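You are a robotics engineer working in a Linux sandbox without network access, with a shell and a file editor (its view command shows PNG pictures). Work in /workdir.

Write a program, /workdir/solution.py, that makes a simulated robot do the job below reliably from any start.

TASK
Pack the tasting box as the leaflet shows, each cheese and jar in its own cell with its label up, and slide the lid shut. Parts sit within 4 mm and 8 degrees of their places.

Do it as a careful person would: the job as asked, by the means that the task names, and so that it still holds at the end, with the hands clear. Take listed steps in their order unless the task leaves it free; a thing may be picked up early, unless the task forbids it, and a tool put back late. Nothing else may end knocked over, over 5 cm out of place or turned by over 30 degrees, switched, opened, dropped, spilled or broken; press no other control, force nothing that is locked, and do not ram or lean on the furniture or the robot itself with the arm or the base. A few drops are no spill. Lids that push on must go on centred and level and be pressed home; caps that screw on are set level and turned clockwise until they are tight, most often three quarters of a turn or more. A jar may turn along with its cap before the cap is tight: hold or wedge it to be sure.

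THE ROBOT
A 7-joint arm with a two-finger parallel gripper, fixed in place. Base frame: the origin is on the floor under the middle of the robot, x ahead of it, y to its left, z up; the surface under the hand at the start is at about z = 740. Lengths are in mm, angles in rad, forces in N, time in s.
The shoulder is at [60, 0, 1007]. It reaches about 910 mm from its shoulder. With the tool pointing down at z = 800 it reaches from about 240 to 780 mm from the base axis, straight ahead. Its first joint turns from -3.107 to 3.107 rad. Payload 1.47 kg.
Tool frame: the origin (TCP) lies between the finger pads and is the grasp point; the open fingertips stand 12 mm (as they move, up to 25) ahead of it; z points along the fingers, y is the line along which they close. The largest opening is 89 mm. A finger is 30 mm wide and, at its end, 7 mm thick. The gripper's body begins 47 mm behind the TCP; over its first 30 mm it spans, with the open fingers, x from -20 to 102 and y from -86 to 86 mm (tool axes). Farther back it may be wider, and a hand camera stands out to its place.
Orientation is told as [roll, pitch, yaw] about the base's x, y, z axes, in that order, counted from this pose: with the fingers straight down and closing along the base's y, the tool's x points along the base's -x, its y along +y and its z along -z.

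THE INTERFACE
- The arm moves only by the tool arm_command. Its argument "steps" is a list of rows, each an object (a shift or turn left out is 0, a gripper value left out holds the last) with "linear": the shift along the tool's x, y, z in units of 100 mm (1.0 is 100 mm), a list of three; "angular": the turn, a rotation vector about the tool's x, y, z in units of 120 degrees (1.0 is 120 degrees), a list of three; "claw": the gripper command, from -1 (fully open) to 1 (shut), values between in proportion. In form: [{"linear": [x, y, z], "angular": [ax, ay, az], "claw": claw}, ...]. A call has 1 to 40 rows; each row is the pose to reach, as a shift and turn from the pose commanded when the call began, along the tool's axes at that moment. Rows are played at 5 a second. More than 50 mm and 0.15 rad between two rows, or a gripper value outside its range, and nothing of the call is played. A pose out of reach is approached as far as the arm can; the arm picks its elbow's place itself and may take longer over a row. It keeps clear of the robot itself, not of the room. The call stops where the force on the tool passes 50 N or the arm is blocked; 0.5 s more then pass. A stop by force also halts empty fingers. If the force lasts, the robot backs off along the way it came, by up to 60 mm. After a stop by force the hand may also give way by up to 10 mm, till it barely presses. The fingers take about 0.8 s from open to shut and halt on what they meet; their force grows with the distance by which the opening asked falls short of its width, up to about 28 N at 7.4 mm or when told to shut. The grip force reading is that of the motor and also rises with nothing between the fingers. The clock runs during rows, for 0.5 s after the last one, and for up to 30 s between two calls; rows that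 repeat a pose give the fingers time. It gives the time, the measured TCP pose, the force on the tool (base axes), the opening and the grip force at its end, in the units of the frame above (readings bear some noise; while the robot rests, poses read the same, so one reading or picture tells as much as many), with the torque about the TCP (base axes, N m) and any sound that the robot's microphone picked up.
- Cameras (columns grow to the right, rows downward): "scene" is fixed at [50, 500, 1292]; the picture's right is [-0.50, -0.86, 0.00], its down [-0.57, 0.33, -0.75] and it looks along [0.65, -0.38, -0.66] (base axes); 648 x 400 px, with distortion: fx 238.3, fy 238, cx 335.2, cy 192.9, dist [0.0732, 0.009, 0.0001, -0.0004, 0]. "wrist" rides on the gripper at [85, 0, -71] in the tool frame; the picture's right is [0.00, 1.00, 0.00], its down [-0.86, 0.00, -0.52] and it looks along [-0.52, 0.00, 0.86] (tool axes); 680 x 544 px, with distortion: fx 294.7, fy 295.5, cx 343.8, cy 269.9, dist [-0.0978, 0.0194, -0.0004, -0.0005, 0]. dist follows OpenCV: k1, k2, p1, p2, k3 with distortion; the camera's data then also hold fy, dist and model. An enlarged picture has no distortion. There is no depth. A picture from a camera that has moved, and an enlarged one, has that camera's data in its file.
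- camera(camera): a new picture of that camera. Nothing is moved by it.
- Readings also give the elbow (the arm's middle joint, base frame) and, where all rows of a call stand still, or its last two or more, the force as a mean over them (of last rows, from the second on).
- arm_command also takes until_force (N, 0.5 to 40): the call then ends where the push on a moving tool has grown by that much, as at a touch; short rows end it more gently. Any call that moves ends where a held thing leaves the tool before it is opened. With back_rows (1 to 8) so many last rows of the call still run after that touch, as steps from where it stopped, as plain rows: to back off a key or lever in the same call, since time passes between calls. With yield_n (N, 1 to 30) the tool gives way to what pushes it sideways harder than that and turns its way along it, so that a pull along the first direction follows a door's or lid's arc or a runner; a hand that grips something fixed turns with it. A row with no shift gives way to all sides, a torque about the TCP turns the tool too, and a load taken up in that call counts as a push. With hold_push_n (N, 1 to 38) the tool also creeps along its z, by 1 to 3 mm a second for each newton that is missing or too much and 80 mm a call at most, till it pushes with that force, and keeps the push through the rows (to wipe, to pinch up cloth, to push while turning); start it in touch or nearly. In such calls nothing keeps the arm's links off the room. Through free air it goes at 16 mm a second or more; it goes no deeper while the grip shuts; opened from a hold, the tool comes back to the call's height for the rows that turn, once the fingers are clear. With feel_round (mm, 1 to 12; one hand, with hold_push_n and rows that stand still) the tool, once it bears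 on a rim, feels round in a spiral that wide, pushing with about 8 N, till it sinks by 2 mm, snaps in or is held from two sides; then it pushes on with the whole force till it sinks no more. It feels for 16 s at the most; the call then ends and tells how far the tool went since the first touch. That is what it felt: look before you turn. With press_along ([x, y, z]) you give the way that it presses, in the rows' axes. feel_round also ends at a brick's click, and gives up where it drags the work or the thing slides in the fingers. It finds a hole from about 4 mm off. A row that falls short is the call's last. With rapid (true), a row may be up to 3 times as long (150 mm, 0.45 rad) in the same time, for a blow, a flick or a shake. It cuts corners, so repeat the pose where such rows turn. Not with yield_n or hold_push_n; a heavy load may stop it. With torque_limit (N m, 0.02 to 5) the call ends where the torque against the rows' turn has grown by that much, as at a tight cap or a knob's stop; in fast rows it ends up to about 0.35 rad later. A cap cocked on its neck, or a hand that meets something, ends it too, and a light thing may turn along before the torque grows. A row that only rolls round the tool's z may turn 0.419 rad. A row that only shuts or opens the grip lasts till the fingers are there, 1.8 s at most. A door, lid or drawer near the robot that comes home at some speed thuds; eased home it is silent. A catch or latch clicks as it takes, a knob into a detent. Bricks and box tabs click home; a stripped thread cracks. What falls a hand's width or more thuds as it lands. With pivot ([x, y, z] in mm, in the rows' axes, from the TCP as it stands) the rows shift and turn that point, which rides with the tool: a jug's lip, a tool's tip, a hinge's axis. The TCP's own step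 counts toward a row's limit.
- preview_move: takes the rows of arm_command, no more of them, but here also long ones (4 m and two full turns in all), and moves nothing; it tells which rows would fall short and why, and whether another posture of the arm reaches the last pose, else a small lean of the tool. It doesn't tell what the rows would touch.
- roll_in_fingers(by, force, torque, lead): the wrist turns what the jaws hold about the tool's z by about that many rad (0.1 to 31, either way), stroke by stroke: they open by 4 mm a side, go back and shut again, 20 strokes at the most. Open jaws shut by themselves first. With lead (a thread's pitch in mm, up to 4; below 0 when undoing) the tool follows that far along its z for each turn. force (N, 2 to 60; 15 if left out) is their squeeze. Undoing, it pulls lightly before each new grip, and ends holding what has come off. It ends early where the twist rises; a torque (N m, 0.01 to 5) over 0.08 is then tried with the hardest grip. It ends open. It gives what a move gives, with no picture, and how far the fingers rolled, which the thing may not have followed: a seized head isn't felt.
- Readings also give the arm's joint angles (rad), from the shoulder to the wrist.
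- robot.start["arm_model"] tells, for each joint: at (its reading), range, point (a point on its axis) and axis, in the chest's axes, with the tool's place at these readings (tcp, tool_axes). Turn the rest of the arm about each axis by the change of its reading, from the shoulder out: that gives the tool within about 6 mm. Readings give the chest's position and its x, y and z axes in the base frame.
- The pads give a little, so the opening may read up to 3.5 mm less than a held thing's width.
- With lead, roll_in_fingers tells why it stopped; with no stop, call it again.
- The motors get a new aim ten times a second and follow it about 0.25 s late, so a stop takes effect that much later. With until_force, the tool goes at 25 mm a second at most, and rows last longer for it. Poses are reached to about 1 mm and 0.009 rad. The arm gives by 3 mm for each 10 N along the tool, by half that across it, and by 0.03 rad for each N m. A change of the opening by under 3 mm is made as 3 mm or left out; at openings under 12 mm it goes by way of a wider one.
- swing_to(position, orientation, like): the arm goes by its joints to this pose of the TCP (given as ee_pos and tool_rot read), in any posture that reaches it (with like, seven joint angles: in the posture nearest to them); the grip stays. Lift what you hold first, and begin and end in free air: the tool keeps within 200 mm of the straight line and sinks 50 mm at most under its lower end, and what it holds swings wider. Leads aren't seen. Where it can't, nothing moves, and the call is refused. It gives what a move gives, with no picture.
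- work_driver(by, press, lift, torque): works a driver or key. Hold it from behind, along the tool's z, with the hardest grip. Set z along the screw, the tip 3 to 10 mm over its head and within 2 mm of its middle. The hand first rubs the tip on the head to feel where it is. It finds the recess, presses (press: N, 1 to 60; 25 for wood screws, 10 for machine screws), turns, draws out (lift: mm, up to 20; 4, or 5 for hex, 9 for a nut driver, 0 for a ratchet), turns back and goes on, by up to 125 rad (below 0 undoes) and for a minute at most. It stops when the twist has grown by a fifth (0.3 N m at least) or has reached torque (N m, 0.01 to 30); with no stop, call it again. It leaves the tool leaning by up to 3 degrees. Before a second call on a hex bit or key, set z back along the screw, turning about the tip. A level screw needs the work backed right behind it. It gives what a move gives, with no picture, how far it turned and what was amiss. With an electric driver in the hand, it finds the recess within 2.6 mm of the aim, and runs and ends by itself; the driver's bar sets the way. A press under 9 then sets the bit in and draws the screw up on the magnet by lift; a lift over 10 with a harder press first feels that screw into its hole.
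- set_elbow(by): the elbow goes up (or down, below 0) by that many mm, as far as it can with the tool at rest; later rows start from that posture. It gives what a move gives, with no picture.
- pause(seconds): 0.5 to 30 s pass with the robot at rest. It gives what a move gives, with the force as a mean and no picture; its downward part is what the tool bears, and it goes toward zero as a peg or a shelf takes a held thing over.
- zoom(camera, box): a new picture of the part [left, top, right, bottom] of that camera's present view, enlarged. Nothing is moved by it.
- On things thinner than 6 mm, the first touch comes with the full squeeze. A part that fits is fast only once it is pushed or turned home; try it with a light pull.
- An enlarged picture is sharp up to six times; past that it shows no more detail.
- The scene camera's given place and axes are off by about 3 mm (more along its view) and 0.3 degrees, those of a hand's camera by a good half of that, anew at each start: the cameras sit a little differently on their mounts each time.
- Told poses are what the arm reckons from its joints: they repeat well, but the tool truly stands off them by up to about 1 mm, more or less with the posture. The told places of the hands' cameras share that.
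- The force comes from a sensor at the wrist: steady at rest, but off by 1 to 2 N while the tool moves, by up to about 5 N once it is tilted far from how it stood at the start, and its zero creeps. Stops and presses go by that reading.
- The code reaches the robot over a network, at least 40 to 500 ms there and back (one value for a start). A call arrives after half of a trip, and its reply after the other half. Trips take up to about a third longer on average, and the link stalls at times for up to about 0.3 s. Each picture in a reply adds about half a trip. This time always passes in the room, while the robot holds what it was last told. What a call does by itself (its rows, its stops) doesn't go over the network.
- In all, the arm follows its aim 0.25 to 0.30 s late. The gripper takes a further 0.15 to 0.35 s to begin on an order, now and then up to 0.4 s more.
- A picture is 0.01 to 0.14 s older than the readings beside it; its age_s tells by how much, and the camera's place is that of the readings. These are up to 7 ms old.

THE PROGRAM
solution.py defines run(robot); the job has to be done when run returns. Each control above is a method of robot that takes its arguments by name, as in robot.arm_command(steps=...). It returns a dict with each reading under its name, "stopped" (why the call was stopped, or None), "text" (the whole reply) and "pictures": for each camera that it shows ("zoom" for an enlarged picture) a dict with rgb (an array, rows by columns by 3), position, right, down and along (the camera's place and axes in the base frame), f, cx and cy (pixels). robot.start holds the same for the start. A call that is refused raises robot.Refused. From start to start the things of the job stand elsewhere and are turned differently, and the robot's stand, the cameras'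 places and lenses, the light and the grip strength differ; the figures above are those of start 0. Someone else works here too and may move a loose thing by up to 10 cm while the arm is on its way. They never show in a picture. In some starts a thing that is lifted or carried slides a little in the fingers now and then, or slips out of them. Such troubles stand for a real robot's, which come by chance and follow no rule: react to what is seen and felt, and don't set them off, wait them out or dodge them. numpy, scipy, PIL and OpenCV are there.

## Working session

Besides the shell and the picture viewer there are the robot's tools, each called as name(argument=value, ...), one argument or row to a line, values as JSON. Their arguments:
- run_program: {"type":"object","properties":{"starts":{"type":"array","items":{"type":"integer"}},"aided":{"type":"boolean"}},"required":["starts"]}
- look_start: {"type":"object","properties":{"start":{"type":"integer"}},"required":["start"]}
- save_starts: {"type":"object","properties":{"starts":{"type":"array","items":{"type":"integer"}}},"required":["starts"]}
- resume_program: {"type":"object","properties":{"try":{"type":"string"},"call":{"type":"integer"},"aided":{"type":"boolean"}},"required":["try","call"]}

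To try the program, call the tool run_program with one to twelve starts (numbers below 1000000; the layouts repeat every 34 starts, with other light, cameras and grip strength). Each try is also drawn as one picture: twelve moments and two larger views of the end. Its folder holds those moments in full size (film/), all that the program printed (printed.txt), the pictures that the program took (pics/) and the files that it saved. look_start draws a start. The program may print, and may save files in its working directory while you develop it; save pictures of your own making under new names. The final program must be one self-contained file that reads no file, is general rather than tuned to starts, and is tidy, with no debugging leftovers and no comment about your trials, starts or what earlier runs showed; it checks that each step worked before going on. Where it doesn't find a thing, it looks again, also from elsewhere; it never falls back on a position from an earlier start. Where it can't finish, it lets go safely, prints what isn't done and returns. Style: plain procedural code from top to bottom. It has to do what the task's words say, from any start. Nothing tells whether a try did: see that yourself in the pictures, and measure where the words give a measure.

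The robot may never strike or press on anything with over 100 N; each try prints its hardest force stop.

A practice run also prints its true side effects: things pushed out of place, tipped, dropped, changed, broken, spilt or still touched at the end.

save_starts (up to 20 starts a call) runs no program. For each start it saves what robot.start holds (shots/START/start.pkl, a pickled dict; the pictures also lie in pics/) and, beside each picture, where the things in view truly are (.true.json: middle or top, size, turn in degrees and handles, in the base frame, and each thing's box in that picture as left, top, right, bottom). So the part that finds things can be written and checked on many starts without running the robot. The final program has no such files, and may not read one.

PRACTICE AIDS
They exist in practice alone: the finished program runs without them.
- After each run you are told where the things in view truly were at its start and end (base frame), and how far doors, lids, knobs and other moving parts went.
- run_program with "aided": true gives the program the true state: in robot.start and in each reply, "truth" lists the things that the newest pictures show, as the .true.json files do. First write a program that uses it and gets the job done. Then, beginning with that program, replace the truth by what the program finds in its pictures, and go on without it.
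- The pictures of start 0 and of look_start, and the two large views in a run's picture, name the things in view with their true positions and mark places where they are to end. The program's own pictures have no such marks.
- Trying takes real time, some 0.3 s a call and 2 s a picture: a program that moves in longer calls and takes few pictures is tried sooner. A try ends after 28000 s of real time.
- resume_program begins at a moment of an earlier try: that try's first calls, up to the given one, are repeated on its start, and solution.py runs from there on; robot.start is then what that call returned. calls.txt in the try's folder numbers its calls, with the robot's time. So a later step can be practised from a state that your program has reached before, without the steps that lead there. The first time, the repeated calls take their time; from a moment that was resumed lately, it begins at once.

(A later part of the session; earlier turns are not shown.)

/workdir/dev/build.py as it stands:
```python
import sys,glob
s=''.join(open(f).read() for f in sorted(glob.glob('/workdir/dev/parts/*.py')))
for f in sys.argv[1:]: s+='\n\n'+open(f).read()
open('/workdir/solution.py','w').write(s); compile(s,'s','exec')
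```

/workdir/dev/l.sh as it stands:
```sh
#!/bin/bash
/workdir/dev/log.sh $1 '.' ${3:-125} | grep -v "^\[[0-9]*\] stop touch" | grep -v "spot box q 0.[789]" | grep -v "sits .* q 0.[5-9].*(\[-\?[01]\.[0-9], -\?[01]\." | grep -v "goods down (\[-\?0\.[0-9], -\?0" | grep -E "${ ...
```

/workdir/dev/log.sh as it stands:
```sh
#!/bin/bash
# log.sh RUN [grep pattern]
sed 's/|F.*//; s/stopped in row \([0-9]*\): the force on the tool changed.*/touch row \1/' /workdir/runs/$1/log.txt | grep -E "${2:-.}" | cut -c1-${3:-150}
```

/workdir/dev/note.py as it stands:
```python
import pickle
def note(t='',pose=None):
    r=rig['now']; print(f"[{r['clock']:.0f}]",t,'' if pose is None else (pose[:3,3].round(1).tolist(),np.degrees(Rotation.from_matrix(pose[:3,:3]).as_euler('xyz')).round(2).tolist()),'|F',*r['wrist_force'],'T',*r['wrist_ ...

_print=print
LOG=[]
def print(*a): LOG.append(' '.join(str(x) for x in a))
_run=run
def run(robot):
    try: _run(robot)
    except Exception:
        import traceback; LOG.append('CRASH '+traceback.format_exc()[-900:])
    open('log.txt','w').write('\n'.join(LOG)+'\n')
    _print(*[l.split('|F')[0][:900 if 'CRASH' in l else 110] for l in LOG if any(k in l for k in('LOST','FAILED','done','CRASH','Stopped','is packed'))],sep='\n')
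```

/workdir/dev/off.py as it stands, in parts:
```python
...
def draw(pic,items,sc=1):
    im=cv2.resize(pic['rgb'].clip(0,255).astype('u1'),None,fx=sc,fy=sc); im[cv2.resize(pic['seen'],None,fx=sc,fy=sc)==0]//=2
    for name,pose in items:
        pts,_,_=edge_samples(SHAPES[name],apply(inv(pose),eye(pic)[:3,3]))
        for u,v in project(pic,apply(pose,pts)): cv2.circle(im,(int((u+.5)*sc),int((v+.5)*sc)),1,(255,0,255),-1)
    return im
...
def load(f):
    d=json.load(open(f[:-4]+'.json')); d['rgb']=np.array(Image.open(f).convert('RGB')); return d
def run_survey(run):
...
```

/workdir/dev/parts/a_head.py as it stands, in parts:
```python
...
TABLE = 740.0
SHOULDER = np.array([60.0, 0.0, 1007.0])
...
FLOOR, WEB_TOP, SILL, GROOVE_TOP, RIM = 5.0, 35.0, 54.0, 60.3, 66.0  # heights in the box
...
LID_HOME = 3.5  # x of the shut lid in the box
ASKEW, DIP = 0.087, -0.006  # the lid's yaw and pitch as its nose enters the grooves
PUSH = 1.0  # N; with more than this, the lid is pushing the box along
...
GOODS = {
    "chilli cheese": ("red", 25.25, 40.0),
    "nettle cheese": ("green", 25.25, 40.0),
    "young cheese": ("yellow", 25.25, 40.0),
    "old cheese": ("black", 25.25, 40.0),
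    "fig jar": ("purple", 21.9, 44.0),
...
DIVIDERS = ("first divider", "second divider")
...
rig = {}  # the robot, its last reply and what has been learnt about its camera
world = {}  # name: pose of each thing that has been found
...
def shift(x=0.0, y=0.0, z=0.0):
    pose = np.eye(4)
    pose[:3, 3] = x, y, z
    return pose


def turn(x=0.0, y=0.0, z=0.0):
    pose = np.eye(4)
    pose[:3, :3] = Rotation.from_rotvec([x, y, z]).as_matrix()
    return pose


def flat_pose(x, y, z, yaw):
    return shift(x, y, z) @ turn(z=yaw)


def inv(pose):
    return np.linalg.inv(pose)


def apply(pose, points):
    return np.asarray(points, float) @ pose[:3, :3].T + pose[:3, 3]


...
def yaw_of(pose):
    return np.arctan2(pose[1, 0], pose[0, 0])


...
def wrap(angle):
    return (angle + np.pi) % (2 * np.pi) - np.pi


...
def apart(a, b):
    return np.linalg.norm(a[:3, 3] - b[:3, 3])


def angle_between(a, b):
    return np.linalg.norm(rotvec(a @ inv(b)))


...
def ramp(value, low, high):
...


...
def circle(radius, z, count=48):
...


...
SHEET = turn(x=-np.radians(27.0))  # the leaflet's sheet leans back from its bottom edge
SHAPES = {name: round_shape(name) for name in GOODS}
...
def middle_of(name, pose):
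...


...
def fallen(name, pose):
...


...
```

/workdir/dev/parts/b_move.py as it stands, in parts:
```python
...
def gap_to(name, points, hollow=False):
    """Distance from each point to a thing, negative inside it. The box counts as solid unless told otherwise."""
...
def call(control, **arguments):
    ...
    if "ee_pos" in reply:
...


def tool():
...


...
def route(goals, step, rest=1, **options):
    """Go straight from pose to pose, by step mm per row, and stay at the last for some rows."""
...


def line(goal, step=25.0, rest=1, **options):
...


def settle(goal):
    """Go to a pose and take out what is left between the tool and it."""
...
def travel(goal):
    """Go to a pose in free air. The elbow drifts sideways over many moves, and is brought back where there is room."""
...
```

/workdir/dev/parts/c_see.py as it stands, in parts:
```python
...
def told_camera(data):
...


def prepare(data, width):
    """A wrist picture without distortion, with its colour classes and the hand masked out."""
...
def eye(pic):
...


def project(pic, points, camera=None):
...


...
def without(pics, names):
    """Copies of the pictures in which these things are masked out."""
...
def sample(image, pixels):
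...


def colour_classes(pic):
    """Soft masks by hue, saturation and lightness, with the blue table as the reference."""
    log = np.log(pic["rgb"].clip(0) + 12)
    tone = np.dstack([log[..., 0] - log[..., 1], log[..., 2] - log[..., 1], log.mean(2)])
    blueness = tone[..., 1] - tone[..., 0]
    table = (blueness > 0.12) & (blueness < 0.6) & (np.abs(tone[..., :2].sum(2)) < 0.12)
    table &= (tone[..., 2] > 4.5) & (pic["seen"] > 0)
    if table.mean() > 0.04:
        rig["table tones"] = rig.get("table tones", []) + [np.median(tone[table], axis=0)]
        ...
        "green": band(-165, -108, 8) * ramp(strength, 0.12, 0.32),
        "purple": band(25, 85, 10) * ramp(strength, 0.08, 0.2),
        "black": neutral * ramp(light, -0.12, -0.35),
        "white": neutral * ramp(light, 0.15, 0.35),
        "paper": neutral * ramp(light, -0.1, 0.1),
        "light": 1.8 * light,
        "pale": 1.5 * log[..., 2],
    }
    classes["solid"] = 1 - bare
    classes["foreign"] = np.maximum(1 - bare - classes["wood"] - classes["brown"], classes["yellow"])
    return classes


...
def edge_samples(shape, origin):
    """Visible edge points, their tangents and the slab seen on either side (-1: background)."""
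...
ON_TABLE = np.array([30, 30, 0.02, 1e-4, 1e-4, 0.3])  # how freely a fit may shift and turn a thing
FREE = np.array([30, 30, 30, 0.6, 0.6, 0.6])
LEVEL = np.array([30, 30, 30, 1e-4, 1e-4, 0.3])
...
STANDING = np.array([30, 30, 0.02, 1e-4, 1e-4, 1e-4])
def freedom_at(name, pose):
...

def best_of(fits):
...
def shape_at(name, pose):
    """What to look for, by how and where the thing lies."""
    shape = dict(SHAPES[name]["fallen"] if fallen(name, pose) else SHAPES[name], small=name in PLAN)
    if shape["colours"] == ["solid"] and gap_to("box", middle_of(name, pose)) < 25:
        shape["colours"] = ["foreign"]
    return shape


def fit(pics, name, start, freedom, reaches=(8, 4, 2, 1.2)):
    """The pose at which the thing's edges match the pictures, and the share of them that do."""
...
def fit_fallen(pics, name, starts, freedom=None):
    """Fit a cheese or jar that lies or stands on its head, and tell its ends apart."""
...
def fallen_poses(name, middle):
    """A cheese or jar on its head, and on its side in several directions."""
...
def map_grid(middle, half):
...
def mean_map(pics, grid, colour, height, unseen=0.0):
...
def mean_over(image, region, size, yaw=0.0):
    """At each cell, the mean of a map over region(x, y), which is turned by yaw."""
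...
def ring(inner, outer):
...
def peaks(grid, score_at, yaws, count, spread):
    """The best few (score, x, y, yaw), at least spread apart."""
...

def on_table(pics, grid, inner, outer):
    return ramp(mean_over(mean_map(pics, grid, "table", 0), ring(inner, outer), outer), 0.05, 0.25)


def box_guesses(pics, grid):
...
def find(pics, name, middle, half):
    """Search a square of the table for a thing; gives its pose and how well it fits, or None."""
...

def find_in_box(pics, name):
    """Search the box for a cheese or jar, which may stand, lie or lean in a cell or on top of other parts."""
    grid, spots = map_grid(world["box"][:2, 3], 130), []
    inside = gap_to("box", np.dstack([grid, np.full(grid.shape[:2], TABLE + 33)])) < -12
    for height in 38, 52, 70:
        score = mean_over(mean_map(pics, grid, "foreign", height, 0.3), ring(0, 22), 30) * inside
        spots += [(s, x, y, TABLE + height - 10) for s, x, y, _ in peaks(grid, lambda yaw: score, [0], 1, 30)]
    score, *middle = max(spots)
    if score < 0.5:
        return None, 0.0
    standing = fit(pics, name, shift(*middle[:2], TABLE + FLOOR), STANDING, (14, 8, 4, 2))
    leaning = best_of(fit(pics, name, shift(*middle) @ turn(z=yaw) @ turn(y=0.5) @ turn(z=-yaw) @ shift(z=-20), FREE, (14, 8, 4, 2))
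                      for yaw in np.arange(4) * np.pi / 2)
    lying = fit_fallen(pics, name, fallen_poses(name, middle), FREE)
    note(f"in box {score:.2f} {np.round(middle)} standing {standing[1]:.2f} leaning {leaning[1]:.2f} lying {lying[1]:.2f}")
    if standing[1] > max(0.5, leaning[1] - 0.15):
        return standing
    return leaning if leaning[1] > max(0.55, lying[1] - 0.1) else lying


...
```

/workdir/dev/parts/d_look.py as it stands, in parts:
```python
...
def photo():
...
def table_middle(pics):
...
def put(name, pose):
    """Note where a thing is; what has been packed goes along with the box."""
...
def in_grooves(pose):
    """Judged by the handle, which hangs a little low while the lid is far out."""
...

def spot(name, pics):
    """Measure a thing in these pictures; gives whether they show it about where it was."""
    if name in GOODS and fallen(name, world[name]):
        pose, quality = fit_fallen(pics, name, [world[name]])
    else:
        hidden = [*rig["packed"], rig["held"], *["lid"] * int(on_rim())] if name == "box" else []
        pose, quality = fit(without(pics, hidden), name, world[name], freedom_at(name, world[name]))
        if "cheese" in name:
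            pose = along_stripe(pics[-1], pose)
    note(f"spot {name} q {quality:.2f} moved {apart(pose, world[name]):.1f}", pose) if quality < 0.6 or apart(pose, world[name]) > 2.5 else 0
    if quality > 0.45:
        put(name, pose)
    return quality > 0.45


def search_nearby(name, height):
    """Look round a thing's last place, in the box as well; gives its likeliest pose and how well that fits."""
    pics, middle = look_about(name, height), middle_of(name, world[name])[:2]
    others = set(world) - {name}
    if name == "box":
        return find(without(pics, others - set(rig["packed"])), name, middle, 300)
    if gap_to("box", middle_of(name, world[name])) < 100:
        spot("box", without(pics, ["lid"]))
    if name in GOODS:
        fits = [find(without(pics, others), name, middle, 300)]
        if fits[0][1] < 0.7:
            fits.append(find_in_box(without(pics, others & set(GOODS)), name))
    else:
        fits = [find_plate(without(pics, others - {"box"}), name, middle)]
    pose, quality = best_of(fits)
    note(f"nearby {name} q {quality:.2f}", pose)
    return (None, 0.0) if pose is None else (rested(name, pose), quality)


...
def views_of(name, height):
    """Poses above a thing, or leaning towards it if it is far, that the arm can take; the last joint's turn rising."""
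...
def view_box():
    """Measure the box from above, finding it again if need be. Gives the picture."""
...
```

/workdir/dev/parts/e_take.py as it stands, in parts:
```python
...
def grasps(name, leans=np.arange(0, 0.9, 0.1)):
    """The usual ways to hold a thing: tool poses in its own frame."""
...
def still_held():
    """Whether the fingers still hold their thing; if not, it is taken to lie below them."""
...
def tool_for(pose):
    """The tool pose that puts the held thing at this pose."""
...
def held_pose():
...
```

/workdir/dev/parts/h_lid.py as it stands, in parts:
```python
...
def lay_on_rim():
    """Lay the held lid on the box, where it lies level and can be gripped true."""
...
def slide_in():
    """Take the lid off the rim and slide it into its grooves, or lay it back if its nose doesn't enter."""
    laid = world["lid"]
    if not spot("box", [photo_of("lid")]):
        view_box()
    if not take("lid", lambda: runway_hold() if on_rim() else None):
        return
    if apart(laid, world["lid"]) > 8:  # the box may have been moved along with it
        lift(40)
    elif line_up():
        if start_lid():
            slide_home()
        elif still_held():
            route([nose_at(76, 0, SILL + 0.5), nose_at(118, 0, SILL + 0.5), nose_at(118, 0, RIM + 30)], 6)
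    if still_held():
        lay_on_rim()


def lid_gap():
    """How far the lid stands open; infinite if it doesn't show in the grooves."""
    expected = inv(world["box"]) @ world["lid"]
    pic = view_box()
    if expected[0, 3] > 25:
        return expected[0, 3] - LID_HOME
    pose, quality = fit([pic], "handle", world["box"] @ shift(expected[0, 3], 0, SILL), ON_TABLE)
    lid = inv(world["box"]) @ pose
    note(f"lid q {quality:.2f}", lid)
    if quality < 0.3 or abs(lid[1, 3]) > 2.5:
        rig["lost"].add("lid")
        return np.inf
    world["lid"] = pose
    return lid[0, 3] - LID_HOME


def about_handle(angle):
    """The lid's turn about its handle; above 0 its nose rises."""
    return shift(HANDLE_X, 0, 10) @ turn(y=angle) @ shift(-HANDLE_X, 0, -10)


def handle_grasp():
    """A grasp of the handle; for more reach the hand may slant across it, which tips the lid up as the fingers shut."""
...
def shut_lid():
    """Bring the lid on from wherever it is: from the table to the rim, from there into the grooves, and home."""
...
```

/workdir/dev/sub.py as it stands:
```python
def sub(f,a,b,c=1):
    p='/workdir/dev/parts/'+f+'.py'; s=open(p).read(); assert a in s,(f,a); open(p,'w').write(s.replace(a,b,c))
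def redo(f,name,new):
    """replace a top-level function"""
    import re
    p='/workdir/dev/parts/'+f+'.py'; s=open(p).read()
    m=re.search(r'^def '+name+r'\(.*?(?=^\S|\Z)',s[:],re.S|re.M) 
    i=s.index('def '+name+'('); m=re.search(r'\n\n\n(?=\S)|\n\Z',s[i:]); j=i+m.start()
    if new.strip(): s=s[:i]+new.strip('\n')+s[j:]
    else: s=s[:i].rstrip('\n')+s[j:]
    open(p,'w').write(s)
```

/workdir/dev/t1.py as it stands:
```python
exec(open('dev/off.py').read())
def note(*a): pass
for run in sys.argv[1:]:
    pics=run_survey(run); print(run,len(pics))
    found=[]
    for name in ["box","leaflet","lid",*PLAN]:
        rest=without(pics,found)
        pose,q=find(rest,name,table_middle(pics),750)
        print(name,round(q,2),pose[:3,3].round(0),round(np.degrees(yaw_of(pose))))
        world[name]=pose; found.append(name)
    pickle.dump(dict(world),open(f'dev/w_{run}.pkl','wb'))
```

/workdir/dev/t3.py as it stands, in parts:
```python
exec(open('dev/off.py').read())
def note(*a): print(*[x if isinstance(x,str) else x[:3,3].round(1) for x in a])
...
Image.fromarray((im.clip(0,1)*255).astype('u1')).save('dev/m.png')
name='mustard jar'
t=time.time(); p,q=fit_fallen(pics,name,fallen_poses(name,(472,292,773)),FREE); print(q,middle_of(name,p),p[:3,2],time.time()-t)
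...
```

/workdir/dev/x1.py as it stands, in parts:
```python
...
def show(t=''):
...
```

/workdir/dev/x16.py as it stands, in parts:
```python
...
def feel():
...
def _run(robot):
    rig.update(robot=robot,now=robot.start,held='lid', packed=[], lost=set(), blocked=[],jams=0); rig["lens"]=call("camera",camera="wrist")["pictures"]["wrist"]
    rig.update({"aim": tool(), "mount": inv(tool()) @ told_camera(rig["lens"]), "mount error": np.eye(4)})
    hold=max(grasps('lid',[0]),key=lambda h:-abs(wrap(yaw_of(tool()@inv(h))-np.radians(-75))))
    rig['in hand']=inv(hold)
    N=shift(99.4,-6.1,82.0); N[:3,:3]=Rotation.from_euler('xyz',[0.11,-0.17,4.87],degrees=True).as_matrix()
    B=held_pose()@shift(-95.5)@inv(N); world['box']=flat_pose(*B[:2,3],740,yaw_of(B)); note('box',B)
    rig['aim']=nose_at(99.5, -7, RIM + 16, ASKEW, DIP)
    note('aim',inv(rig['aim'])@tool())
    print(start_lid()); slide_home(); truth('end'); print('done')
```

View /workdir/dev/m.png

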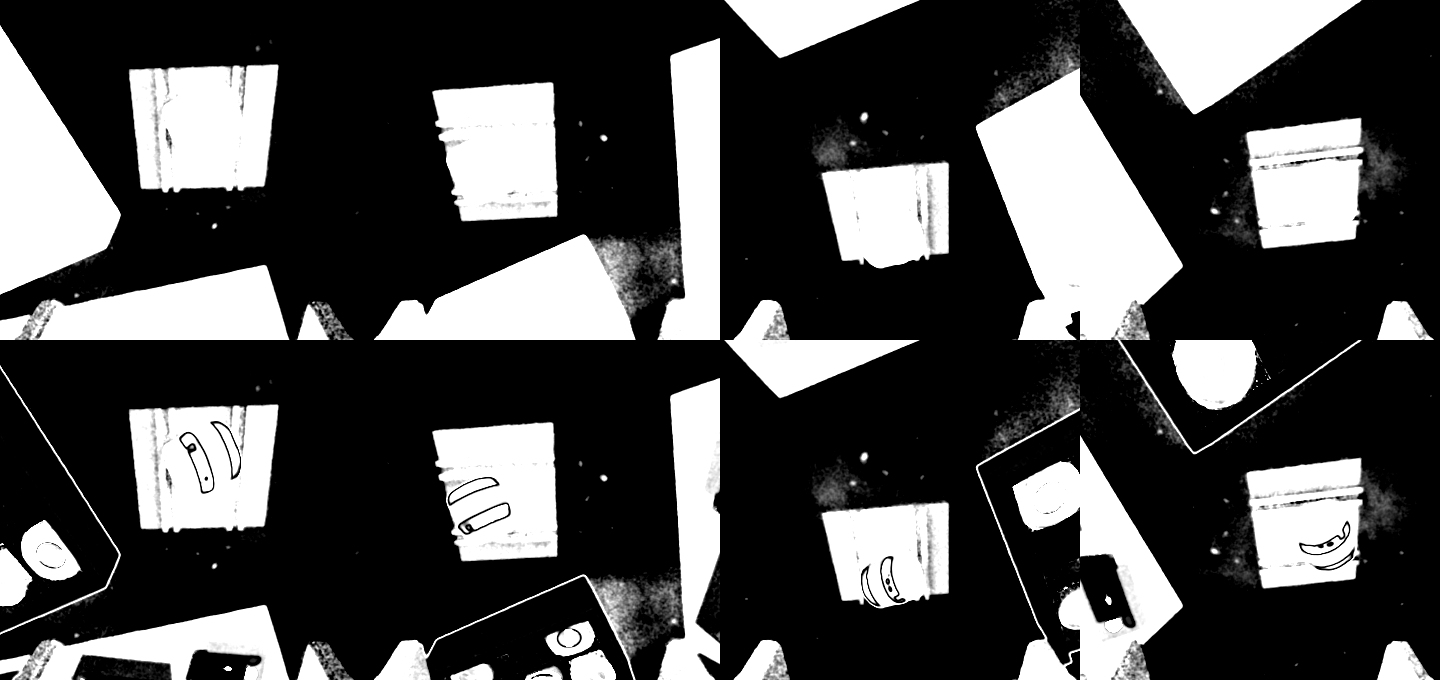

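```bash
cd /workdir; cat > dev/t4.py <<'EOF'
exec(open('dev/off.py').read().replace('    classes["solid"] = 1 - bare\n','XX'))
import inspect
def note(*a): pass
src=open('dev/parts/c_see.py').read(); i=src.index('def colour_classes'); j=src.index('    return classes',i)
exec(src[i:j]+'    classes.update(U=u,V=v,L=light)\n    return classes\n')
for run in sorted(glob.glob('runs/043_*')+glob.glob('runs/035_*')):
    run=run[5:]; sv=run_survey(run)
    for name in ["box","leaflet","lid",*DIVIDERS,"mustard jar","old cheese"]:
        world[name]=find(without(sv,list(world)),name,table_middle(sv),750)[0]
    a,b=world[DIVIDERS[0]],world[DIVIDERS[1]]; m=flat_pose(*(a+b)[:2,3]/2,746,yaw_of(a))
    def tone(P):
        out=[]
        for p in without(sv,DIVIDERS):
            px=project(p,P)[None]; ok=sample(p['seen'],px)[0]>0
            out+=list(np.column_stack([sample(p['class'][k],px)[0] for k in 'UVL'])[ok])
        if not out: return None
        o=np.array(out); o=np.column_stack([o[:,1]-o[:,0],o[:,0]+o[:,1],o[:,2]])
        return np.percentile(o,[10,50,90],axis=0).T.round(2).tolist()
    print(run[4:],'block',tone(apply(m,[(x,y,0) for x in (-45,-15,-8,0,8,15,45) for y in range(-28,29,7)])),'cap',np.array(tone(apply(world['mustard jar'],circle(16,44))))[:,1].tolist(),'old',np.array(tone(apply(world['old cheese'],circle(17,40))))[:,1].tolist())
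EOF
python3 dev/t4.py
```

```text
start1 block [[0.05, 0.07, 0.12], [-0.02, -0.0, 0.0], [-0.17, -0.08, 0.07]] cap [-0.01, 0.0, 0.64] old [-0.0, -0.01, -0.61]
start10 block [[0.02, 0.08, 0.1], [-0.02, -0.01, 0.0], [-0.16, -0.04, 0.02]] cap [0.01, 0.0, 0.46] old [-0.0, -0.02, -0.5]
start19 block [[0.02, 0.05, 0.07], [-0.03, -0.02, -0.0], [-0.11, 0.03, 0.09]] cap [-0.03, -0.02, 0.68] old [-0.05, -0.02, -0.78]
start21 block [[0.08, 0.1, 0.12], [-0.02, -0.01, -0.0], [0.07, 0.11, 0.17]] cap [-0.09, -0.0, 0.71] old [-0.0, -0.01, -0.44]
start24 block [[0.04, 0.07, 0.08], [-0.02, -0.01, 0.01], [-0.19, -0.09, -0.03]] cap [0.02, 0.04, 0.61] old [-0.06, -0.01, -0.71]
start25 block [[0.07, 0.08, 0.09], [-0.01, -0.0, 0.01], [-0.0, 0.05, 0.07]] cap [0.02, 0.03, 0.53] old [-0.01, -0.01, -0.42]
start26 block [[0.02, 0.05, 0.07], [-0.02, -0.01, -0.01], [-0.08, 0.01, 0.07]] cap [-0.05, -0.0, 0.61] old [-0.1, -0.04, -0.61]
start27 block [[0.05, 0.07, 0.08], [-0.02, -0.01, -0.0], [-0.12, -0.05, 0.02]] cap [-0.0, -0.02, 0.64] old [-0.05, -0.02, -0.61]
start4 block [[0.06, 0.07, 0.08], [-0.01, -0.01, -0.0], [-0.1, 0.03, 0.09]] cap [-0.02, 0.03, 0.66] old [-0.03, -0.01, -0.55]
start6 block [[0.07, 0.1, 0.1], [-0.02, -0.01, 0.0], [-0.08, 0.07, 0.14]] cap [-0.01, -0.0, 0.48] old [0.01, -0.02, -0.5]
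start28 block [[0.07, 0.09, 0.1], [-0.02, -0.01, -0.0], [-0.02, 0.09, 0.15]] cap [-0.02, -0.01, 0.59] old [-0.04, -0.03, -0.5]
start29 block [[0.05, 0.06, 0.07], [-0.02, -0.01, -0.0], [-0.15, -0.01, 0.04]] cap [-0.03, 0.01, 0.69] old [-0.07, -0.02, -0.71]
start30 block [[0.06, 0.08, 0.1], [-0.02, -0.01, 0.02], [-0.14, -0.05, 0.02]] cap [-0.06, 0.03, 0.49] old [0.02, -0.01, -0.46]
start31 block [[0.02, 0.06, 0.07], [-0.03, -0.01, 0.01], [-0.1, -0.01, 0.09]] cap [-0.05, -0.01, 0.62] old [-0.02, -0.02, -0.42]
start32 block [[-0.01, 0.03, 0.05], [-0.02, -0.01, 0.0], [-0.11, 0.0, 0.06]] cap [0.01, 0.01, 0.7] old [-0.1, -0.04, -0.63]
start33 block [[-0.12, 0.05, 0.06], [-0.02, -0.01, 0.02], [-0.12, 0.01, 0.07]] cap [-0.04, -0.01, 0.65] old [-0.04, -0.01, -0.55]
start34 block [[0.08, 0.09, 0.11], [-0.02, -0.01, 0.01], [-0.12, -0.03, 0.05]] cap [-0.02, 0.01, 0.52] old [-0.01, -0.02, -0.64]
start36 block [[0.03, 0.06, 0.08], [-0.02, -0.01, 0.01], [-0.02, 0.06, 0.09]] cap [0.02, 0.01, 0.62] old [-0.06, -0.02, -0.55]
start37 block [[0.03, 0.04, 0.06], [-0.02, -0.0, 0.01], [-0.18, -0.11, 0.04]] cap [-0.04, -0.0, 0.66] old [-0.08, -0.01, -0.85]
start39 block [[0.03, 0.07, 0.08], [-0.01, -0.0, 0.01], [-0.07, 0.02, 0.08]] cap [-0.01, 0.03, 0.57] old [-0.04, -0.02, -0.59]
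start41 block [[0.05, 0.07, 0.08], [-0.02, -0.0, 0.01], [-0.11, -0.02, 0.07]] cap [-0.04, 0.04, 0.49] old [-0.04, -0.01, -0.6]
start42 block [[0.03, 0.09, 0.1], [-0.02, -0.01, -0.0], [-0.03, 0.06, 0.09]] cap [-0.03, -0.03, 0.44] old [0.0, -0.02, -0.57]
```

```bash
cd /workdir; cat > dev/e.py <<'EOF'
exec(open('dev/sub.py').read())
sub('c_see','''classes["yellow"])
    return classes''','''classes["yellow"])
    classes["striking"] = classes["foreign"] * (1 - neutral * ramp(light, -0.38, -0.25) * ramp(light, 0.3, 0.18))
    return classes''')
sub('c_see','''        shape["colours"] = ["foreign"]
''','''        shape["colours"] = ["foreign"]
    elif shape["colours"] == ["solid"] and middle_of(name, pose)[2] > TABLE + 27:
        shape["colours"] = ["striking"]
''')
redo('c_see','find_in_box','''
def fit_any_way(pics, name, middle, base, freedom):
    """Fit a cheese or jar that may stand on a base at about this height, or lean or lie about this middle."""
    standing = fit(pics, name, shift(*middle[:2], base), freedom, (14, 8, 4, 2))
    leaning = best_of(fit(pics, name, shift(*middle) @ turn(z=yaw) @ turn(y=0.5) @ turn(z=-yaw) @ shift(z=-20), FREE, (14, 8, 4, 2))
                      for yaw in np.arange(4) * np.pi / 2)
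    lying = fit_fallen(pics, name, fallen_poses(name, middle), FREE)
    note(f"any way {np.round(middle)} standing {standing[1]:.2f} leaning {leaning[1]:.2f} lying {lying[1]:.2f}")
    if standing[1] > max(0.5, leaning[1] - 0.15):
        return standing
    return leaning if leaning[1] > max(0.55, lying[1] - 0.1) else lying


def find_in_box(pics, name):
    """Search the box for a cheese or jar, which may be in a cell or on top of other parts."""
    grid, spots = map_grid(world["box"][:2, 3], 130), []
    inside = gap_to("box", np.dstack([grid, np.full(grid.shape[:2], TABLE + 33)])) < -12
    for height in 38, 52, 70:
        score = mean_over(mean_map(pics, grid, "foreign", height, 0.3), ring(0, 22), 30) * inside
        spots += [(s, x, y, TABLE + height - 10) for s, x, y, _ in peaks(grid, lambda yaw: score, [0], 1, 30)]
    score, *middle = max(spots)
    return fit_any_way(pics, name, middle, TABLE + FLOOR, STANDING) if score > 0.5 else (None, 0.0)


def find_perched(pics, name, middle, half):
    """Search for a cheese or jar that has come to rest on the lid or on one of the grey stands."""
    grid = map_grid(middle, half)
    striking = mean_map(pics, grid, "striking", 38)
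    score = mean_over(striking, ring(0, 20), 60) - 0.6 * mean_over(striking, ring(36, 50), 60)
    score *= on_table(pics, grid, 70, 140)
    return best_of(fit_any_way(pics, name, (x, y, TABLE + 34), TABLE + 12, LEVEL)
                   for s, x, y, _ in peaks(grid, lambda yaw: score, [0], 2, 40) if s > 0.35)
''')
sub('d_look','''            fits.append(find_in_box(without(pics, others & set(GOODS)), name))
''','''            fits.append(find_in_box(without(pics, others & set(GOODS)), name))
        if best_of(fits)[1] < 0.6:
            fits.append(find_perched(without(pics, others - {"lid"}), name, middle, 300))
''')
sub('c_see','''def on_table(pics, grid, inner, outer):
    return ramp(mean_over(mean_map(pics, grid, "table", 0), ring(inner, outer), outer), 0.05, 0.25)''','''def on_table(pics, grid, inner, outer):
    """How surely each cell lies on the work table, by the ring round it, and not far beyond the arm's reach."""
    near = np.linalg.norm(grid - SHOULDER[:2], axis=2) < 920
    return near * ramp(mean_over(mean_map(pics, grid, "table", 0), ring(inner, outer), outer), 0.05, 0.25)''')
EOF
python3 dev/e.py; cat > dev/t3.py <<'EOF'
exec(open('dev/off.py').read())
def note(*a): print(*[x if isinstance(x,str) else x[:3,3].round(1) for x in a])
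run='043_start34'
sv=run_survey(run)
for name in ["box","leaflet","lid"]:
    world[name]=find(without(sv,list(world)),name,table_middle(sv),750)[0]
name='mustard jar'
for ks in (231,233,235,237),(254,256,258,260):
    pics=[prepare(load(f'runs/{run}/pics/{k}_wrist.png'),88.8) for k in ks]
    t=time.time(); p,q=find_perched(without(pics,['box','leaflet']),name,(520,267),300); print(q,middle_of(name,p),p[:3,2],time.time()-t)
im=np.vstack([np.hstack([np.dstack([p['class']['striking'][60:400,200:560].clip(0,1)*255]*3).astype('u1') for p in pics]),np.hstack([draw(x,[])[60:400,200:560] for x in pics])])
for k,x in enumerate(pics):
    pts,_,_=edge_samples(SHAPES[name]['fallen'],apply(inv(p),eye(x)[:3,3]))
    for u,v in project(x,apply(p,pts)): cv2.circle(im,(int(u-200+360*k),int(v-60+340)),1,(255,0,255),-1)
Image.fromarray(im).save('dev/m.png')
EOF
python3 dev/t3.py; python3 dev/t1.py 043_start33 043_start41 | grep chilli
```

```text
any way [469. 297. 774.] standing 0.32 leaning 0.37 lying 0.56
0.5612903225806452 [470.7743361  290.17509692 773.42639462] [ 0.21658075 -0.92309728  0.31778008] 1.4928441047668457
any way [466. 297. 774.] standing 0.34 leaning 0.45 lying 0.60
0.5993589743589743 [470.44876153 291.36176593 772.52867046] [ 0.20401535 -0.95726261  0.20500253] 1.5252199172973633
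chilli cheese 0.61 [290. 628. 740.] 0
chilli cheese 0.58 [442. 517. 740.] 0
```

View /workdir/dev/m.png

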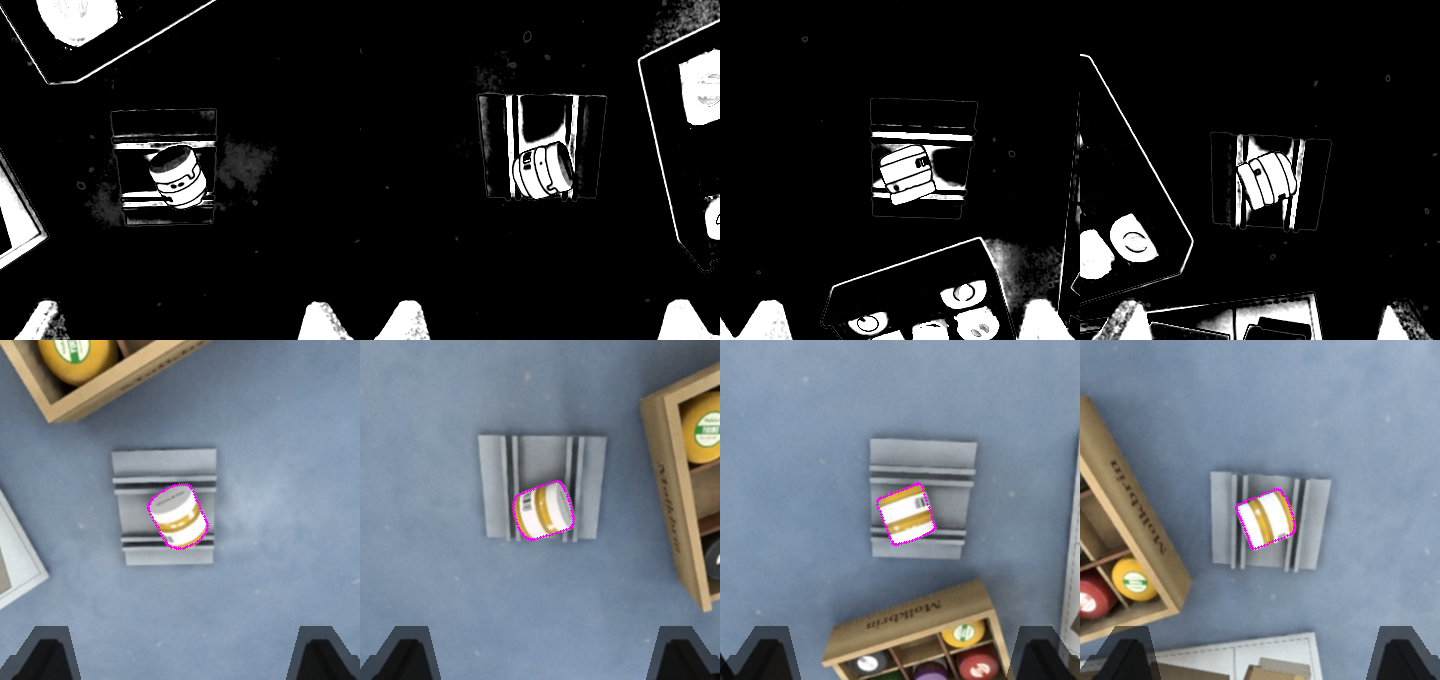

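```bash
cd /workdir; cat > dev/e.py <<'EOF'
exec(open('dev/sub.py').read())
redo('c_see','on_table','''
def on_table(pics, grid, inner, outer):
    """How surely each cell lies on the work table, by its outline and a ring round the cell, and not far out of reach."""
    table, inside = mean_map(pics, grid, "table", 0), np.zeros(grid.shape[:2], np.uint8)
    bare = cv2.findNonZero(cv2.morphologyEx((table > 0.5).astype(np.uint8), cv2.MORPH_OPEN, np.ones((7, 7), np.uint8)))
    if bare is not None:
        cv2.fillConvexPoly(inside, cv2.convexHull(bare), 1)
    near = np.linalg.norm(grid - SHOULDER[:2], axis=2) < 950
    return inside * near * ramp(mean_over(table, ring(inner, outer), outer), 0.05, 0.25)
''')
sub('d_look','''    if name in GOODS and fallen(name, world[name]):
        pose, quality = fit_fallen(pics, name, [world[name]])
''','''    tumbled = name in GOODS and fallen(name, world[name])
    if tumbled:
        pose, quality = fit_fallen(pics, name, [world[name]])
''')
sub('d_look','''    if quality > 0.45:
        put(name, pose)
    return quality > 0.45
''','''    seen = quality > (0.36 if tumbled else 0.45)
    if seen:
        put(name, pose)
    return seen
''')
sub('a_head','''ASKEW, DIP = 0.087, -0.006  # the lid's yaw and pitch as its nose enters the grooves''','''ASKEW = (-0.01, -0.006, 0.087)  # the lid's roll, pitch and yaw as it enters: one corner of its nose leads and is lowest''')
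redo('h_lid','nose_at','''
def nose_at(x, y, z, attitude=(0, 0, 0)):
    """The tool pose that puts the middle of the lid's front edge here in the box."""
    return tool_for(world["box"] @ flat_pose(x, y, z, attitude[2]) @ turn(*attitude[:2]) @ shift(95.5))
''')
sub('h_lid','RIM + 16, ASKEW, DIP)','RIM + 16, ASKEW)')
redo('h_lid','start_lid','''
def pushed_along(pic):
    """The box's pose and how well it fits, given that the lid may have pushed it along its length."""
    pics = without([pic], ["lid"] if rig["held"] else [])
    return best_of(fit(pics, "box", world["box"] @ shift(-back), ON_TABLE) for back in range(0, 170, 12))


def start_lid():
    """Lead the lid's nose into the grooves; gives whether it is under their lips and the box has stayed where it was."""
    free = feel()
    route([nose_at(99.5, -7, SILL + 3, ASKEW)], 4, 0)
    route([nose_at(99.5, -7, SILL - 2.5, ASKEW), nose_at(99.5, 0, SILL - 2.5, ASKEW)], 2, 0)
    route([nose_at(96, 0, SILL - 2.5, ASKEW), nose_at(88, 0, SILL - 2.2, (*ASKEW[:2], 0))], 1.2, 0)
    route([nose_at(76, 0, SILL - 0.5), nose_at(66, 0, SILL + 0.5)], 3)
    pushed = (feel() - free)[0]
    line(nose_at(66, 0, SILL + 8), 2.5)
    held_down = (feel() - free)[1]
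    note(f"entry push {pushed:.2f} held down {held_down:.3f}")
    if not still_held() or pushed > PUSH or held_down < 0.03:
        return False
    route([nose_at(64, 0, SILL + 0.5), nose_at(40, 0, SILL + 0.5)], 4)
    pose, quality = pushed_along(photo())
    note(f"entry box q {quality:.2f}", inv(world["box"]) @ pose)
    return still_held() and quality > 0.2 and apart(pose, world["box"]) < 12
''')
sub('h_lid','route([nose_at(76, 0, SILL + 0.5), nose_at(118','route([nose_at(64, 0, SILL + 0.5), nose_at(118')
redo('h_lid','lid_gap','''
def lid_gap():
    """How far the lid stands open; infinite if it doesn't show in the grooves."""
    travel(min(views_of("box", 270), key=lambda pose: angle_between(pose, tool())))
    pose, quality = pushed_along(photo())
    note(f"pushed along q {quality:.2f}", inv(world["box"]) @ pose)
    if quality > 0.4:
        put("box", pose)
    pic = view_box()
    expected = inv(world["box"]) @ world["lid"]
    starts = [world["box"] @ shift(x, 0, SILL) for x in (expected[0, 3], LID_HOME)]
    if expected[0, 3] > 25 and in_grooves(world["lid"]):
        return expected[0, 3] - LID_HOME
    pose, quality = best_of(fit([pic], "handle", start, ON_TABLE) for start in starts)
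    lid = inv(world["box"]) @ pose
    note(f"lid q {quality:.2f}", lid)
    if quality < 0.3 or abs(lid[1, 3]) > 2.5:
        rig["lost"].add("lid")
        return np.inf
    world["lid"] = pose
    return lid[0, 3] - LID_HOME
''')
EOF
python3 dev/e.py; grep -n "DIP" dev/parts/*.py; cat > dev/x17.py <<'EOF'
_sl=start_lid
def slide_home_(): pass
def _run(robot):
    rig.update(robot=robot,now=robot.start,held='lid', packed=[], lost=set(), blocked=[],jams=0); rig["lens"]=call("camera",camera="wrist")["pictures"]["wrist"]
    rig.update({"aim": tool(), "mount": inv(tool()) @ told_camera(rig["lens"]), "mount error": np.eye(4)})
    hold=max(grasps('lid',[0]),key=lambda h:-abs(wrap(yaw_of(tool()@inv(h))-np.radians(-75))))
    rig['in hand']=inv(hold); world['lid']=held_pose(); world['leaflet']=flat_pose(680,80,740,np.radians(-93))@SHEET
    N=shift(99.4,-6.1,82.0); N[:3,:3]=Rotation.from_euler('xyz',[0.11,-0.17,4.87],degrees=True).as_matrix()
    B=held_pose()@shift(-95.5)@inv(N); world['box']=flat_pose(*B[:2,3],740,yaw_of(B))
    rig['aim']=tool(); settle(nose_at(99.5, -7, RIM + 16, ASKEW))
    # a lid that runs against the end of the box
    route([nose_at(112,0,RIM+16),nose_at(112,0,SILL-5),nose_at(40,0,SILL-5)],6)
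    p,q=pushed_along(photo()); note(f'stuck q {q:.2f}',inv(world['box'])@p)
    route([nose_at(60,0,SILL-5),nose_at(60,0,RIM+30)],6)
    lay_on_rim(); shut_lid(); print('done')
EOF
python3 dev/build.py dev/note.py dev/x17.py
```

```text
(no output)
```

resume_program(
  try="043_start29",
  call=331,
)

```text
start 29: the program ran to its end; ended at 744 s after 68 calls; force stops 0; side effects: none; picture: runs/048_start29/film.png
truly, at the start (base frame, mm): open tasting box middle [470.0, 145.0, 773.0], turned -79.0 degrees; cross divider middle [531.0, 422.0, 761.0], turned -97.0 degrees; cross divider middle [524.0, 363.0, 761.0], turned -97.0 degrees; baby chilli cheese middle [399.0, 457.0, 760.0], turned 82.0 degrees; mini fig jam jar middle [531.0, 536.0, 762.0], turned 56.0 degrees; baby nettle cheese middle [288.0, 412.0, 760.0], turned -34.0 degrees; baby young cheese middle [297.0, 181.0, 760.0], turned 104.0 degrees; mini mustard jar middle [423.0, 544.0, 762.0], turned -111.0 degrees; baby old cheese middle [353.0, 316.0, 760.0], turned -1.0 degrees; sliding box lid middle [422.0, -107.0, 758.0], turned -16.0 degrees
truly, at the end (base frame, mm): open tasting box middle [458.0, 207.0, 773.0], turned -79.0 degrees; sliding box lid middle [459.0, 203.0, 803.0], turned -79.0 degrees; divider block middle [527.0, 392.0, 748.0], turned -97.0 degrees; leaflet middle [750.0, 77.0, 873.0], turned -93.0 degrees
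done
```

```bash
cd /workdir; dev/log.sh 048_start29 . 150; python3 -c "
import sys; sys.path.insert(0,'dev'); import pics
print([(round(t)) for c,t,f in pics.pics('048_start29') if t>600])"
```

```text
[617] stuck q 0.00 ([0.0, 0.0, 0.0], [0.0, 0.0, -0.0]) 
[624] spot box q 0.65 moved 26.9 ([464.8, 173.0, 740.0], [0.0, 0.0, -79.39]) 
[666] stop touch row 5
[666] laid ([0.2, 1.6, 7.4], [0.11, -0.12, -0.28]) 
[670] take lid [452.12, 0.34, 837.5, 0.05, 0.0, -0.0]  
[692] nose slid [-0.4, 0.2, 1.2] ([99.5, -6.8, 82.0], [-0.46, -0.4, 5.04]) 
[711] entry push 0.29 held down 0.128  
[713] entry box q 0.94 ([0.5, 0.7, -0.0], [0.0, 0.0, -0.17]) 
[721] stroke 6 push -0.00  
[724] stroke -26 push -0.00  
[728] stroke -57 push 0.06  
[731] stroke -89 push 0.10  
[740] pushed along q 0.71 ([-0.7, -0.0, -0.0], [0.0, 0.0, -0.15]) 
[743] lid q 0.96 ([3.2, 0.9, 54.0], [0.0, 0.0, -0.02]) 
done
[607, 608, 618, 624, 633, 640, 646, 652, 662, 670, 674, 677, 685, 687, 692, 714, 740, 743]
```

```bash
cd /workdir; for r in runs/035_* runs/043_*; do echo -n "$(basename $r): "; grep -E "spot box q 0.[0-5]" $r/log.txt | sed 's/^\[\([0-9]*\)\] spot box q \([0-9.]*\) moved \([0-9.]*\).*/\1:\2,\3/' | tr '\n' ' ' | cut -c1-200; echo; done; dev/l.sh 043_start42 . 110 | sed -n 8,70p
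```

```text
035_start1: 
035_start10: 
035_start19: 
035_start21: 
035_start24: 
035_start25: 
035_start26: 
035_start27: 806:0.17,9.3 981:0.12,12.6 1152:0.21,10.5 1272:0.13,7.2 1504:0.00,0.0 

035_start4: 
035_start6: 
043_start28: 
043_start29: 656:0.53,2.8 

043_start30: 
043_start31: 58:0.59,3.7 

043_start32: 
043_start33: 
043_start34: 
043_start36: 
043_start37: 
043_start39: 
043_start41: 
043_start42: 50:0.58,2.5 71:0.59,2.0 

[124] take second divider [687.16, 0.78, 786.56, -1.1, -0.0, -0.0]  
[130] spot second divider q 0.98 moved 5.2 ([569.9, 481.0, 746.0], [-0.0, -0.0, 71.5]) 
[168] divider down ([-0.6, 0.4, -0.0], [0.07, -0.23, 179.9]) 
[173] take chilli cheese [438.71, 0.68, 791.06, -0.29, 0.0, -0.0]  
[199] stop stopped in row 13: the held thing left the tool; the commanded pose is now the measured one  
[199] LOST chilli cheese ([470.4, 207.4, 822.4], [-0.15, 0.37, 12.37]) 
[221] nearby chilli cheese q 0.95 ([435.5, 95.8, 780.0], [-180.0, 0.0, 180.0]) 
[246] take chilli cheese [381.64, 0.27, 776.73, 2.44, -0.32, -0.38]  
[290] set down ([-1.8, -1.2, 1.6], [-0.1, 0.02, -0.04]) 
[320] nearby chilli cheese q 0.91 ([448.8, 46.2, 763.0], [4.38, 90.0, -6.36]) 
[325] sits first divider q 1.00 ([-0.3, -0.0, -0.0], [0.0, -0.0, 179.97]) 
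[346] take chilli cheese [420.69, 0.1, 779.73, -0.27, 0.13, 0.48]  
[353] spot chilli cheese q 0.96 moved 4.0 ([446.0, 46.4, 763.0], [21.48, 90.0, 11.14]) 
[380] set down ([0.9, 0.1, -3.5], [-0.12, -0.23, -0.24]) 
[411] nearby chilli cheese q 0.87 ([449.7, 23.8, 740.0], [-0.0, -0.0, -0.0]) 
[417] take chilli cheese [381.9, 0.05, 791.07, 0.34, -0.0, 0.0]  
[423] take chilli cheese [381.0, 0.06, 791.06, -0.03, -0.0, -0.0]  
[468] sits first divider q 1.00 ([-0.4, -0.0, -0.0], [-0.0, 0.0, 179.86]) 
[471] sits second divider q 1.00 ([-0.1, -0.0, -0.0], [-0.0, 0.0, 179.83]) 
[488] take nettle cheese [714.4, 1.09, 778.95, 0.09, 0.01, -0.1]  
[509] between nettle cheese q 0.00 ([0.0, 0.0, 0.0], [-0.0, 0.0, -0.0]) 
[509] missed nettle cheese  
[512] take nettle cheese [712.3, 1.09, 778.95, 0.27, 0.03, -0.1]  
[518] spot nettle cheese q 0.00 moved 0.0 ([390.8, 632.9, 740.0], [0.0, -0.0, -3.5]) 
[544] nearby nettle cheese q 0.70 ([331.6, 608.9, 740.0], [0.0, -0.0, 0.0]) 
[544] take nettle cheese [666.7, 1.15, 779.07, 0.03, -0.0, 0.0]  
[575] set down ([0.5, 1.0, -0.1], [0.16, -0.07, -0.3]) 
[580] take nettle cheese [622.66, 1.1, 791.07, 0.01, 0.0, -0.0]  
[623] sits nettle cheese q 0.38 ([-0.9, 0.6, 0.0], [-0.0, 0.0, -22.93]) 
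[632] sits second divider q 0.78 ([-0.9, 3.1, -0.0], [-0.0, 0.0, -179.78]) 
[632] take fig jar [544.58, 0.98, 796.95, -0.09, 0.0, -0.0]  
[641] spot fig jar q 0.91 moved 2.6 ([362.3, 452.6, 740.0], [0.0, -0.0, 0.0]) 
[698] take young cheese [812.3, 0.83, 776.7, 0.35, 0.17, -0.47]  
[711] spot young cheese q 0.85 moved 2.8 ([611.3, 604.5, 740.0], [0.0, -0.0, 0.64]) 
[737] set down ([1.0, 0.7, -0.2], [0.36, -0.04, 0.22]) 
[741] take young cheese [641.98, 0.93, 791.07, -0.01, -0.0, -0.0]  
[793] sits second divider q 0.00 ([0.0, 0.0, 0.0], [0.0, 0.0, -179.78]) 
[793] take old cheese [337.39, 0.29, 791.07, 0.1, 0.0, 0.0]  
[852] take mustard jar [732.52, 0.92, 781.06, -0.04, -0.01, -0.2]  
[888] set down ([0.8, 0.5, -0.1], [0.0, 0.0, 0.0]) 
[892] take mustard jar [647.23, 0.95, 797.06, -0.06, -0.0, 0.0]  
done packing [-0.1, -0.2, 2.0, 0.8, 0.2, 0.8, 0.9, 0.5]
[947] take lid [447.31, -0.31, 783.79, -0.11, -0.01, -0.02]  
[987] laid ([0.1, 1.1, 6.5], [0.29, 0.14, -0.18]) 
[992] take lid [493.74, 0.32, 837.15, -0.68, -0.0, -0.0]  
[1002] spot lid q 0.78 moved 3.9 ([563.1, 236.2, 806.5], [0.02, -0.1, -110.92]) 
[1027] nose slid [0.3, -0.4, -1.3] ([100.0, -6.2, 81.5], [-0.04, -0.18, 4.95]) 
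[1046] entry push -0.11 held down 0.202  
[1052] entry second push 0.18  
[1059] stroke 7 push 0.08  
[1064] stroke -25 push 0.16  
[1068] stroke -57 push 0.03  
[1072] stroke -89 push -0.03  
[1081] lid q 0.97 ([3.8, 0.6, 54.0], [0.0, -0.0, -0.41]) 
The box is packed and shut.
```

```bash
cd /workdir; cat > dev/e.py <<'EOF'
exec(open('dev/sub.py').read())
redo('h_lid','pushed_along','')
sub('d_look','''def spot(name, pics):''','''def slid_box(pics):
    """The box's pose and how well it fits, given that it may have slid along its length, which half its edges don't show."""
    return best_of(fit(pics, "box", world["box"] @ shift(along), ON_TABLE) for along in range(-168, 109, 12))


def spot(name, pics):''')
sub('d_look','''        pose, quality = fit(without(pics, hidden), name, world[name], freedom_at(name, world[name]))
''','''        pose, quality = fit(without(pics, hidden), name, world[name], freedom_at(name, world[name]))
        if name == "box" and 0.4 < quality < 0.62:
            pose, quality = best_of([(pose, quality + 0.01), slid_box(without(pics, hidden))])
''')
sub('h_lid','''pushed_along(photo())
    note(f"entry box''','''fit(without([photo()], ["lid"]), "box", world["box"], ON_TABLE)
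    note(f"entry box''')
sub('h_lid','quality > 0.2 and apart(pose, world["box"]) < 12','quality > 0.35 and apart(pose, world["box"]) < 8')
sub('h_lid','pushed_along(photo())','slid_box([photo()])')
EOF
python3 dev/e.py; sed -n '/^def start_lid/,/^def slide_home/p' dev/parts/h_lid.py; python3 dev/build.py dev/note.py dev/leaf.py; cat dev/leaf.py
```

```text
def start_lid():
    """Lead the lid's nose into the grooves; gives whether it is under their lips and the box has stayed where it was."""
    free = feel()
    route([nose_at(99.5, -7, SILL + 3, ASKEW)], 4, 0)
    route([nose_at(99.5, -7, SILL - 2.5, ASKEW), nose_at(99.5, 0, SILL - 2.5, ASKEW)], 2, 0)
    route([nose_at(96, 0, SILL - 2.5, ASKEW), nose_at(88, 0, SILL - 2.2, (*ASKEW[:2], 0))], 1.2, 0)
    route([nose_at(76, 0, SILL - 0.5), nose_at(66, 0, SILL + 0.5)], 3)
    pushed = (feel() - free)[0]
    line(nose_at(66, 0, SILL + 8), 2.5)
    held_down = (feel() - free)[1]
    note(f"entry push {pushed:.2f} held down {held_down:.3f}")
    if not still_held() or pushed > PUSH or held_down < 0.03:
        return False
    route([nose_at(64, 0, SILL + 0.5), nose_at(40, 0, SILL + 0.5)], 4)
    pose, quality = fit(without([photo()], ["lid"]), "box", world["box"], ON_TABLE)
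    note(f"entry box q {quality:.2f}", inv(world["box"]) @ pose)
    return still_held() and quality > 0.35 and apart(pose, world["box"]) < 8


def slide_home():
_calibrate=calibrate
def calibrate():
    X,Z=np.meshgrid(np.arange(-210,210,1.0),np.arange(297,0,-1.0)); P=apply(world['leaflet'],np.dstack([X,0*X,Z]))
    pics=rig['survey']
    out=np.zeros(X.shape+(3,),np.float32)
    for p in sorted(pics,key=lambda p:sample(p['seen'],project(p,P)).mean()):
        m=sample(p['seen'],project(p,P))>0; out[m]=sample(p['rgb'],project(p,P))[m]
    cv2.imwrite('leaf.png',out[...,::-1].clip(0,255).astype('uint8'))
    _calibrate()
_shut=shut_lid
def shut_lid():
    pic=view_box(); cv2.imwrite('packed.png',pic['rgb'][...,::-1].clip(0,255).astype('uint8'))
    e=[]
    for n in PLAN:
        o=inv(place_of(n))@world[n]; e.append(round(float(np.hypot(*o[:2,3]) if n in GOODS else np.degrees(wrap(2*yaw_of(o))/2)),1))
    print('done packing',e)
    _shut()
```

```bash
cd /workdir; cat > dev/e.py <<'EOF'
exec(open('dev/sub.py').read())
sub('d_look','''            pose, quality = best_of([(pose, quality + 0.01), slid_box(without(pics, hidden))])
''','''            slid = slid_box(without(pics, hidden))
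            pose, quality = slid if slid[1] > quality + 0.12 else (pose, quality)
''')
EOF
python3 dev/e.py; python3 dev/build.py dev/note.py dev/leaf.py
```

```text
(no output)
```

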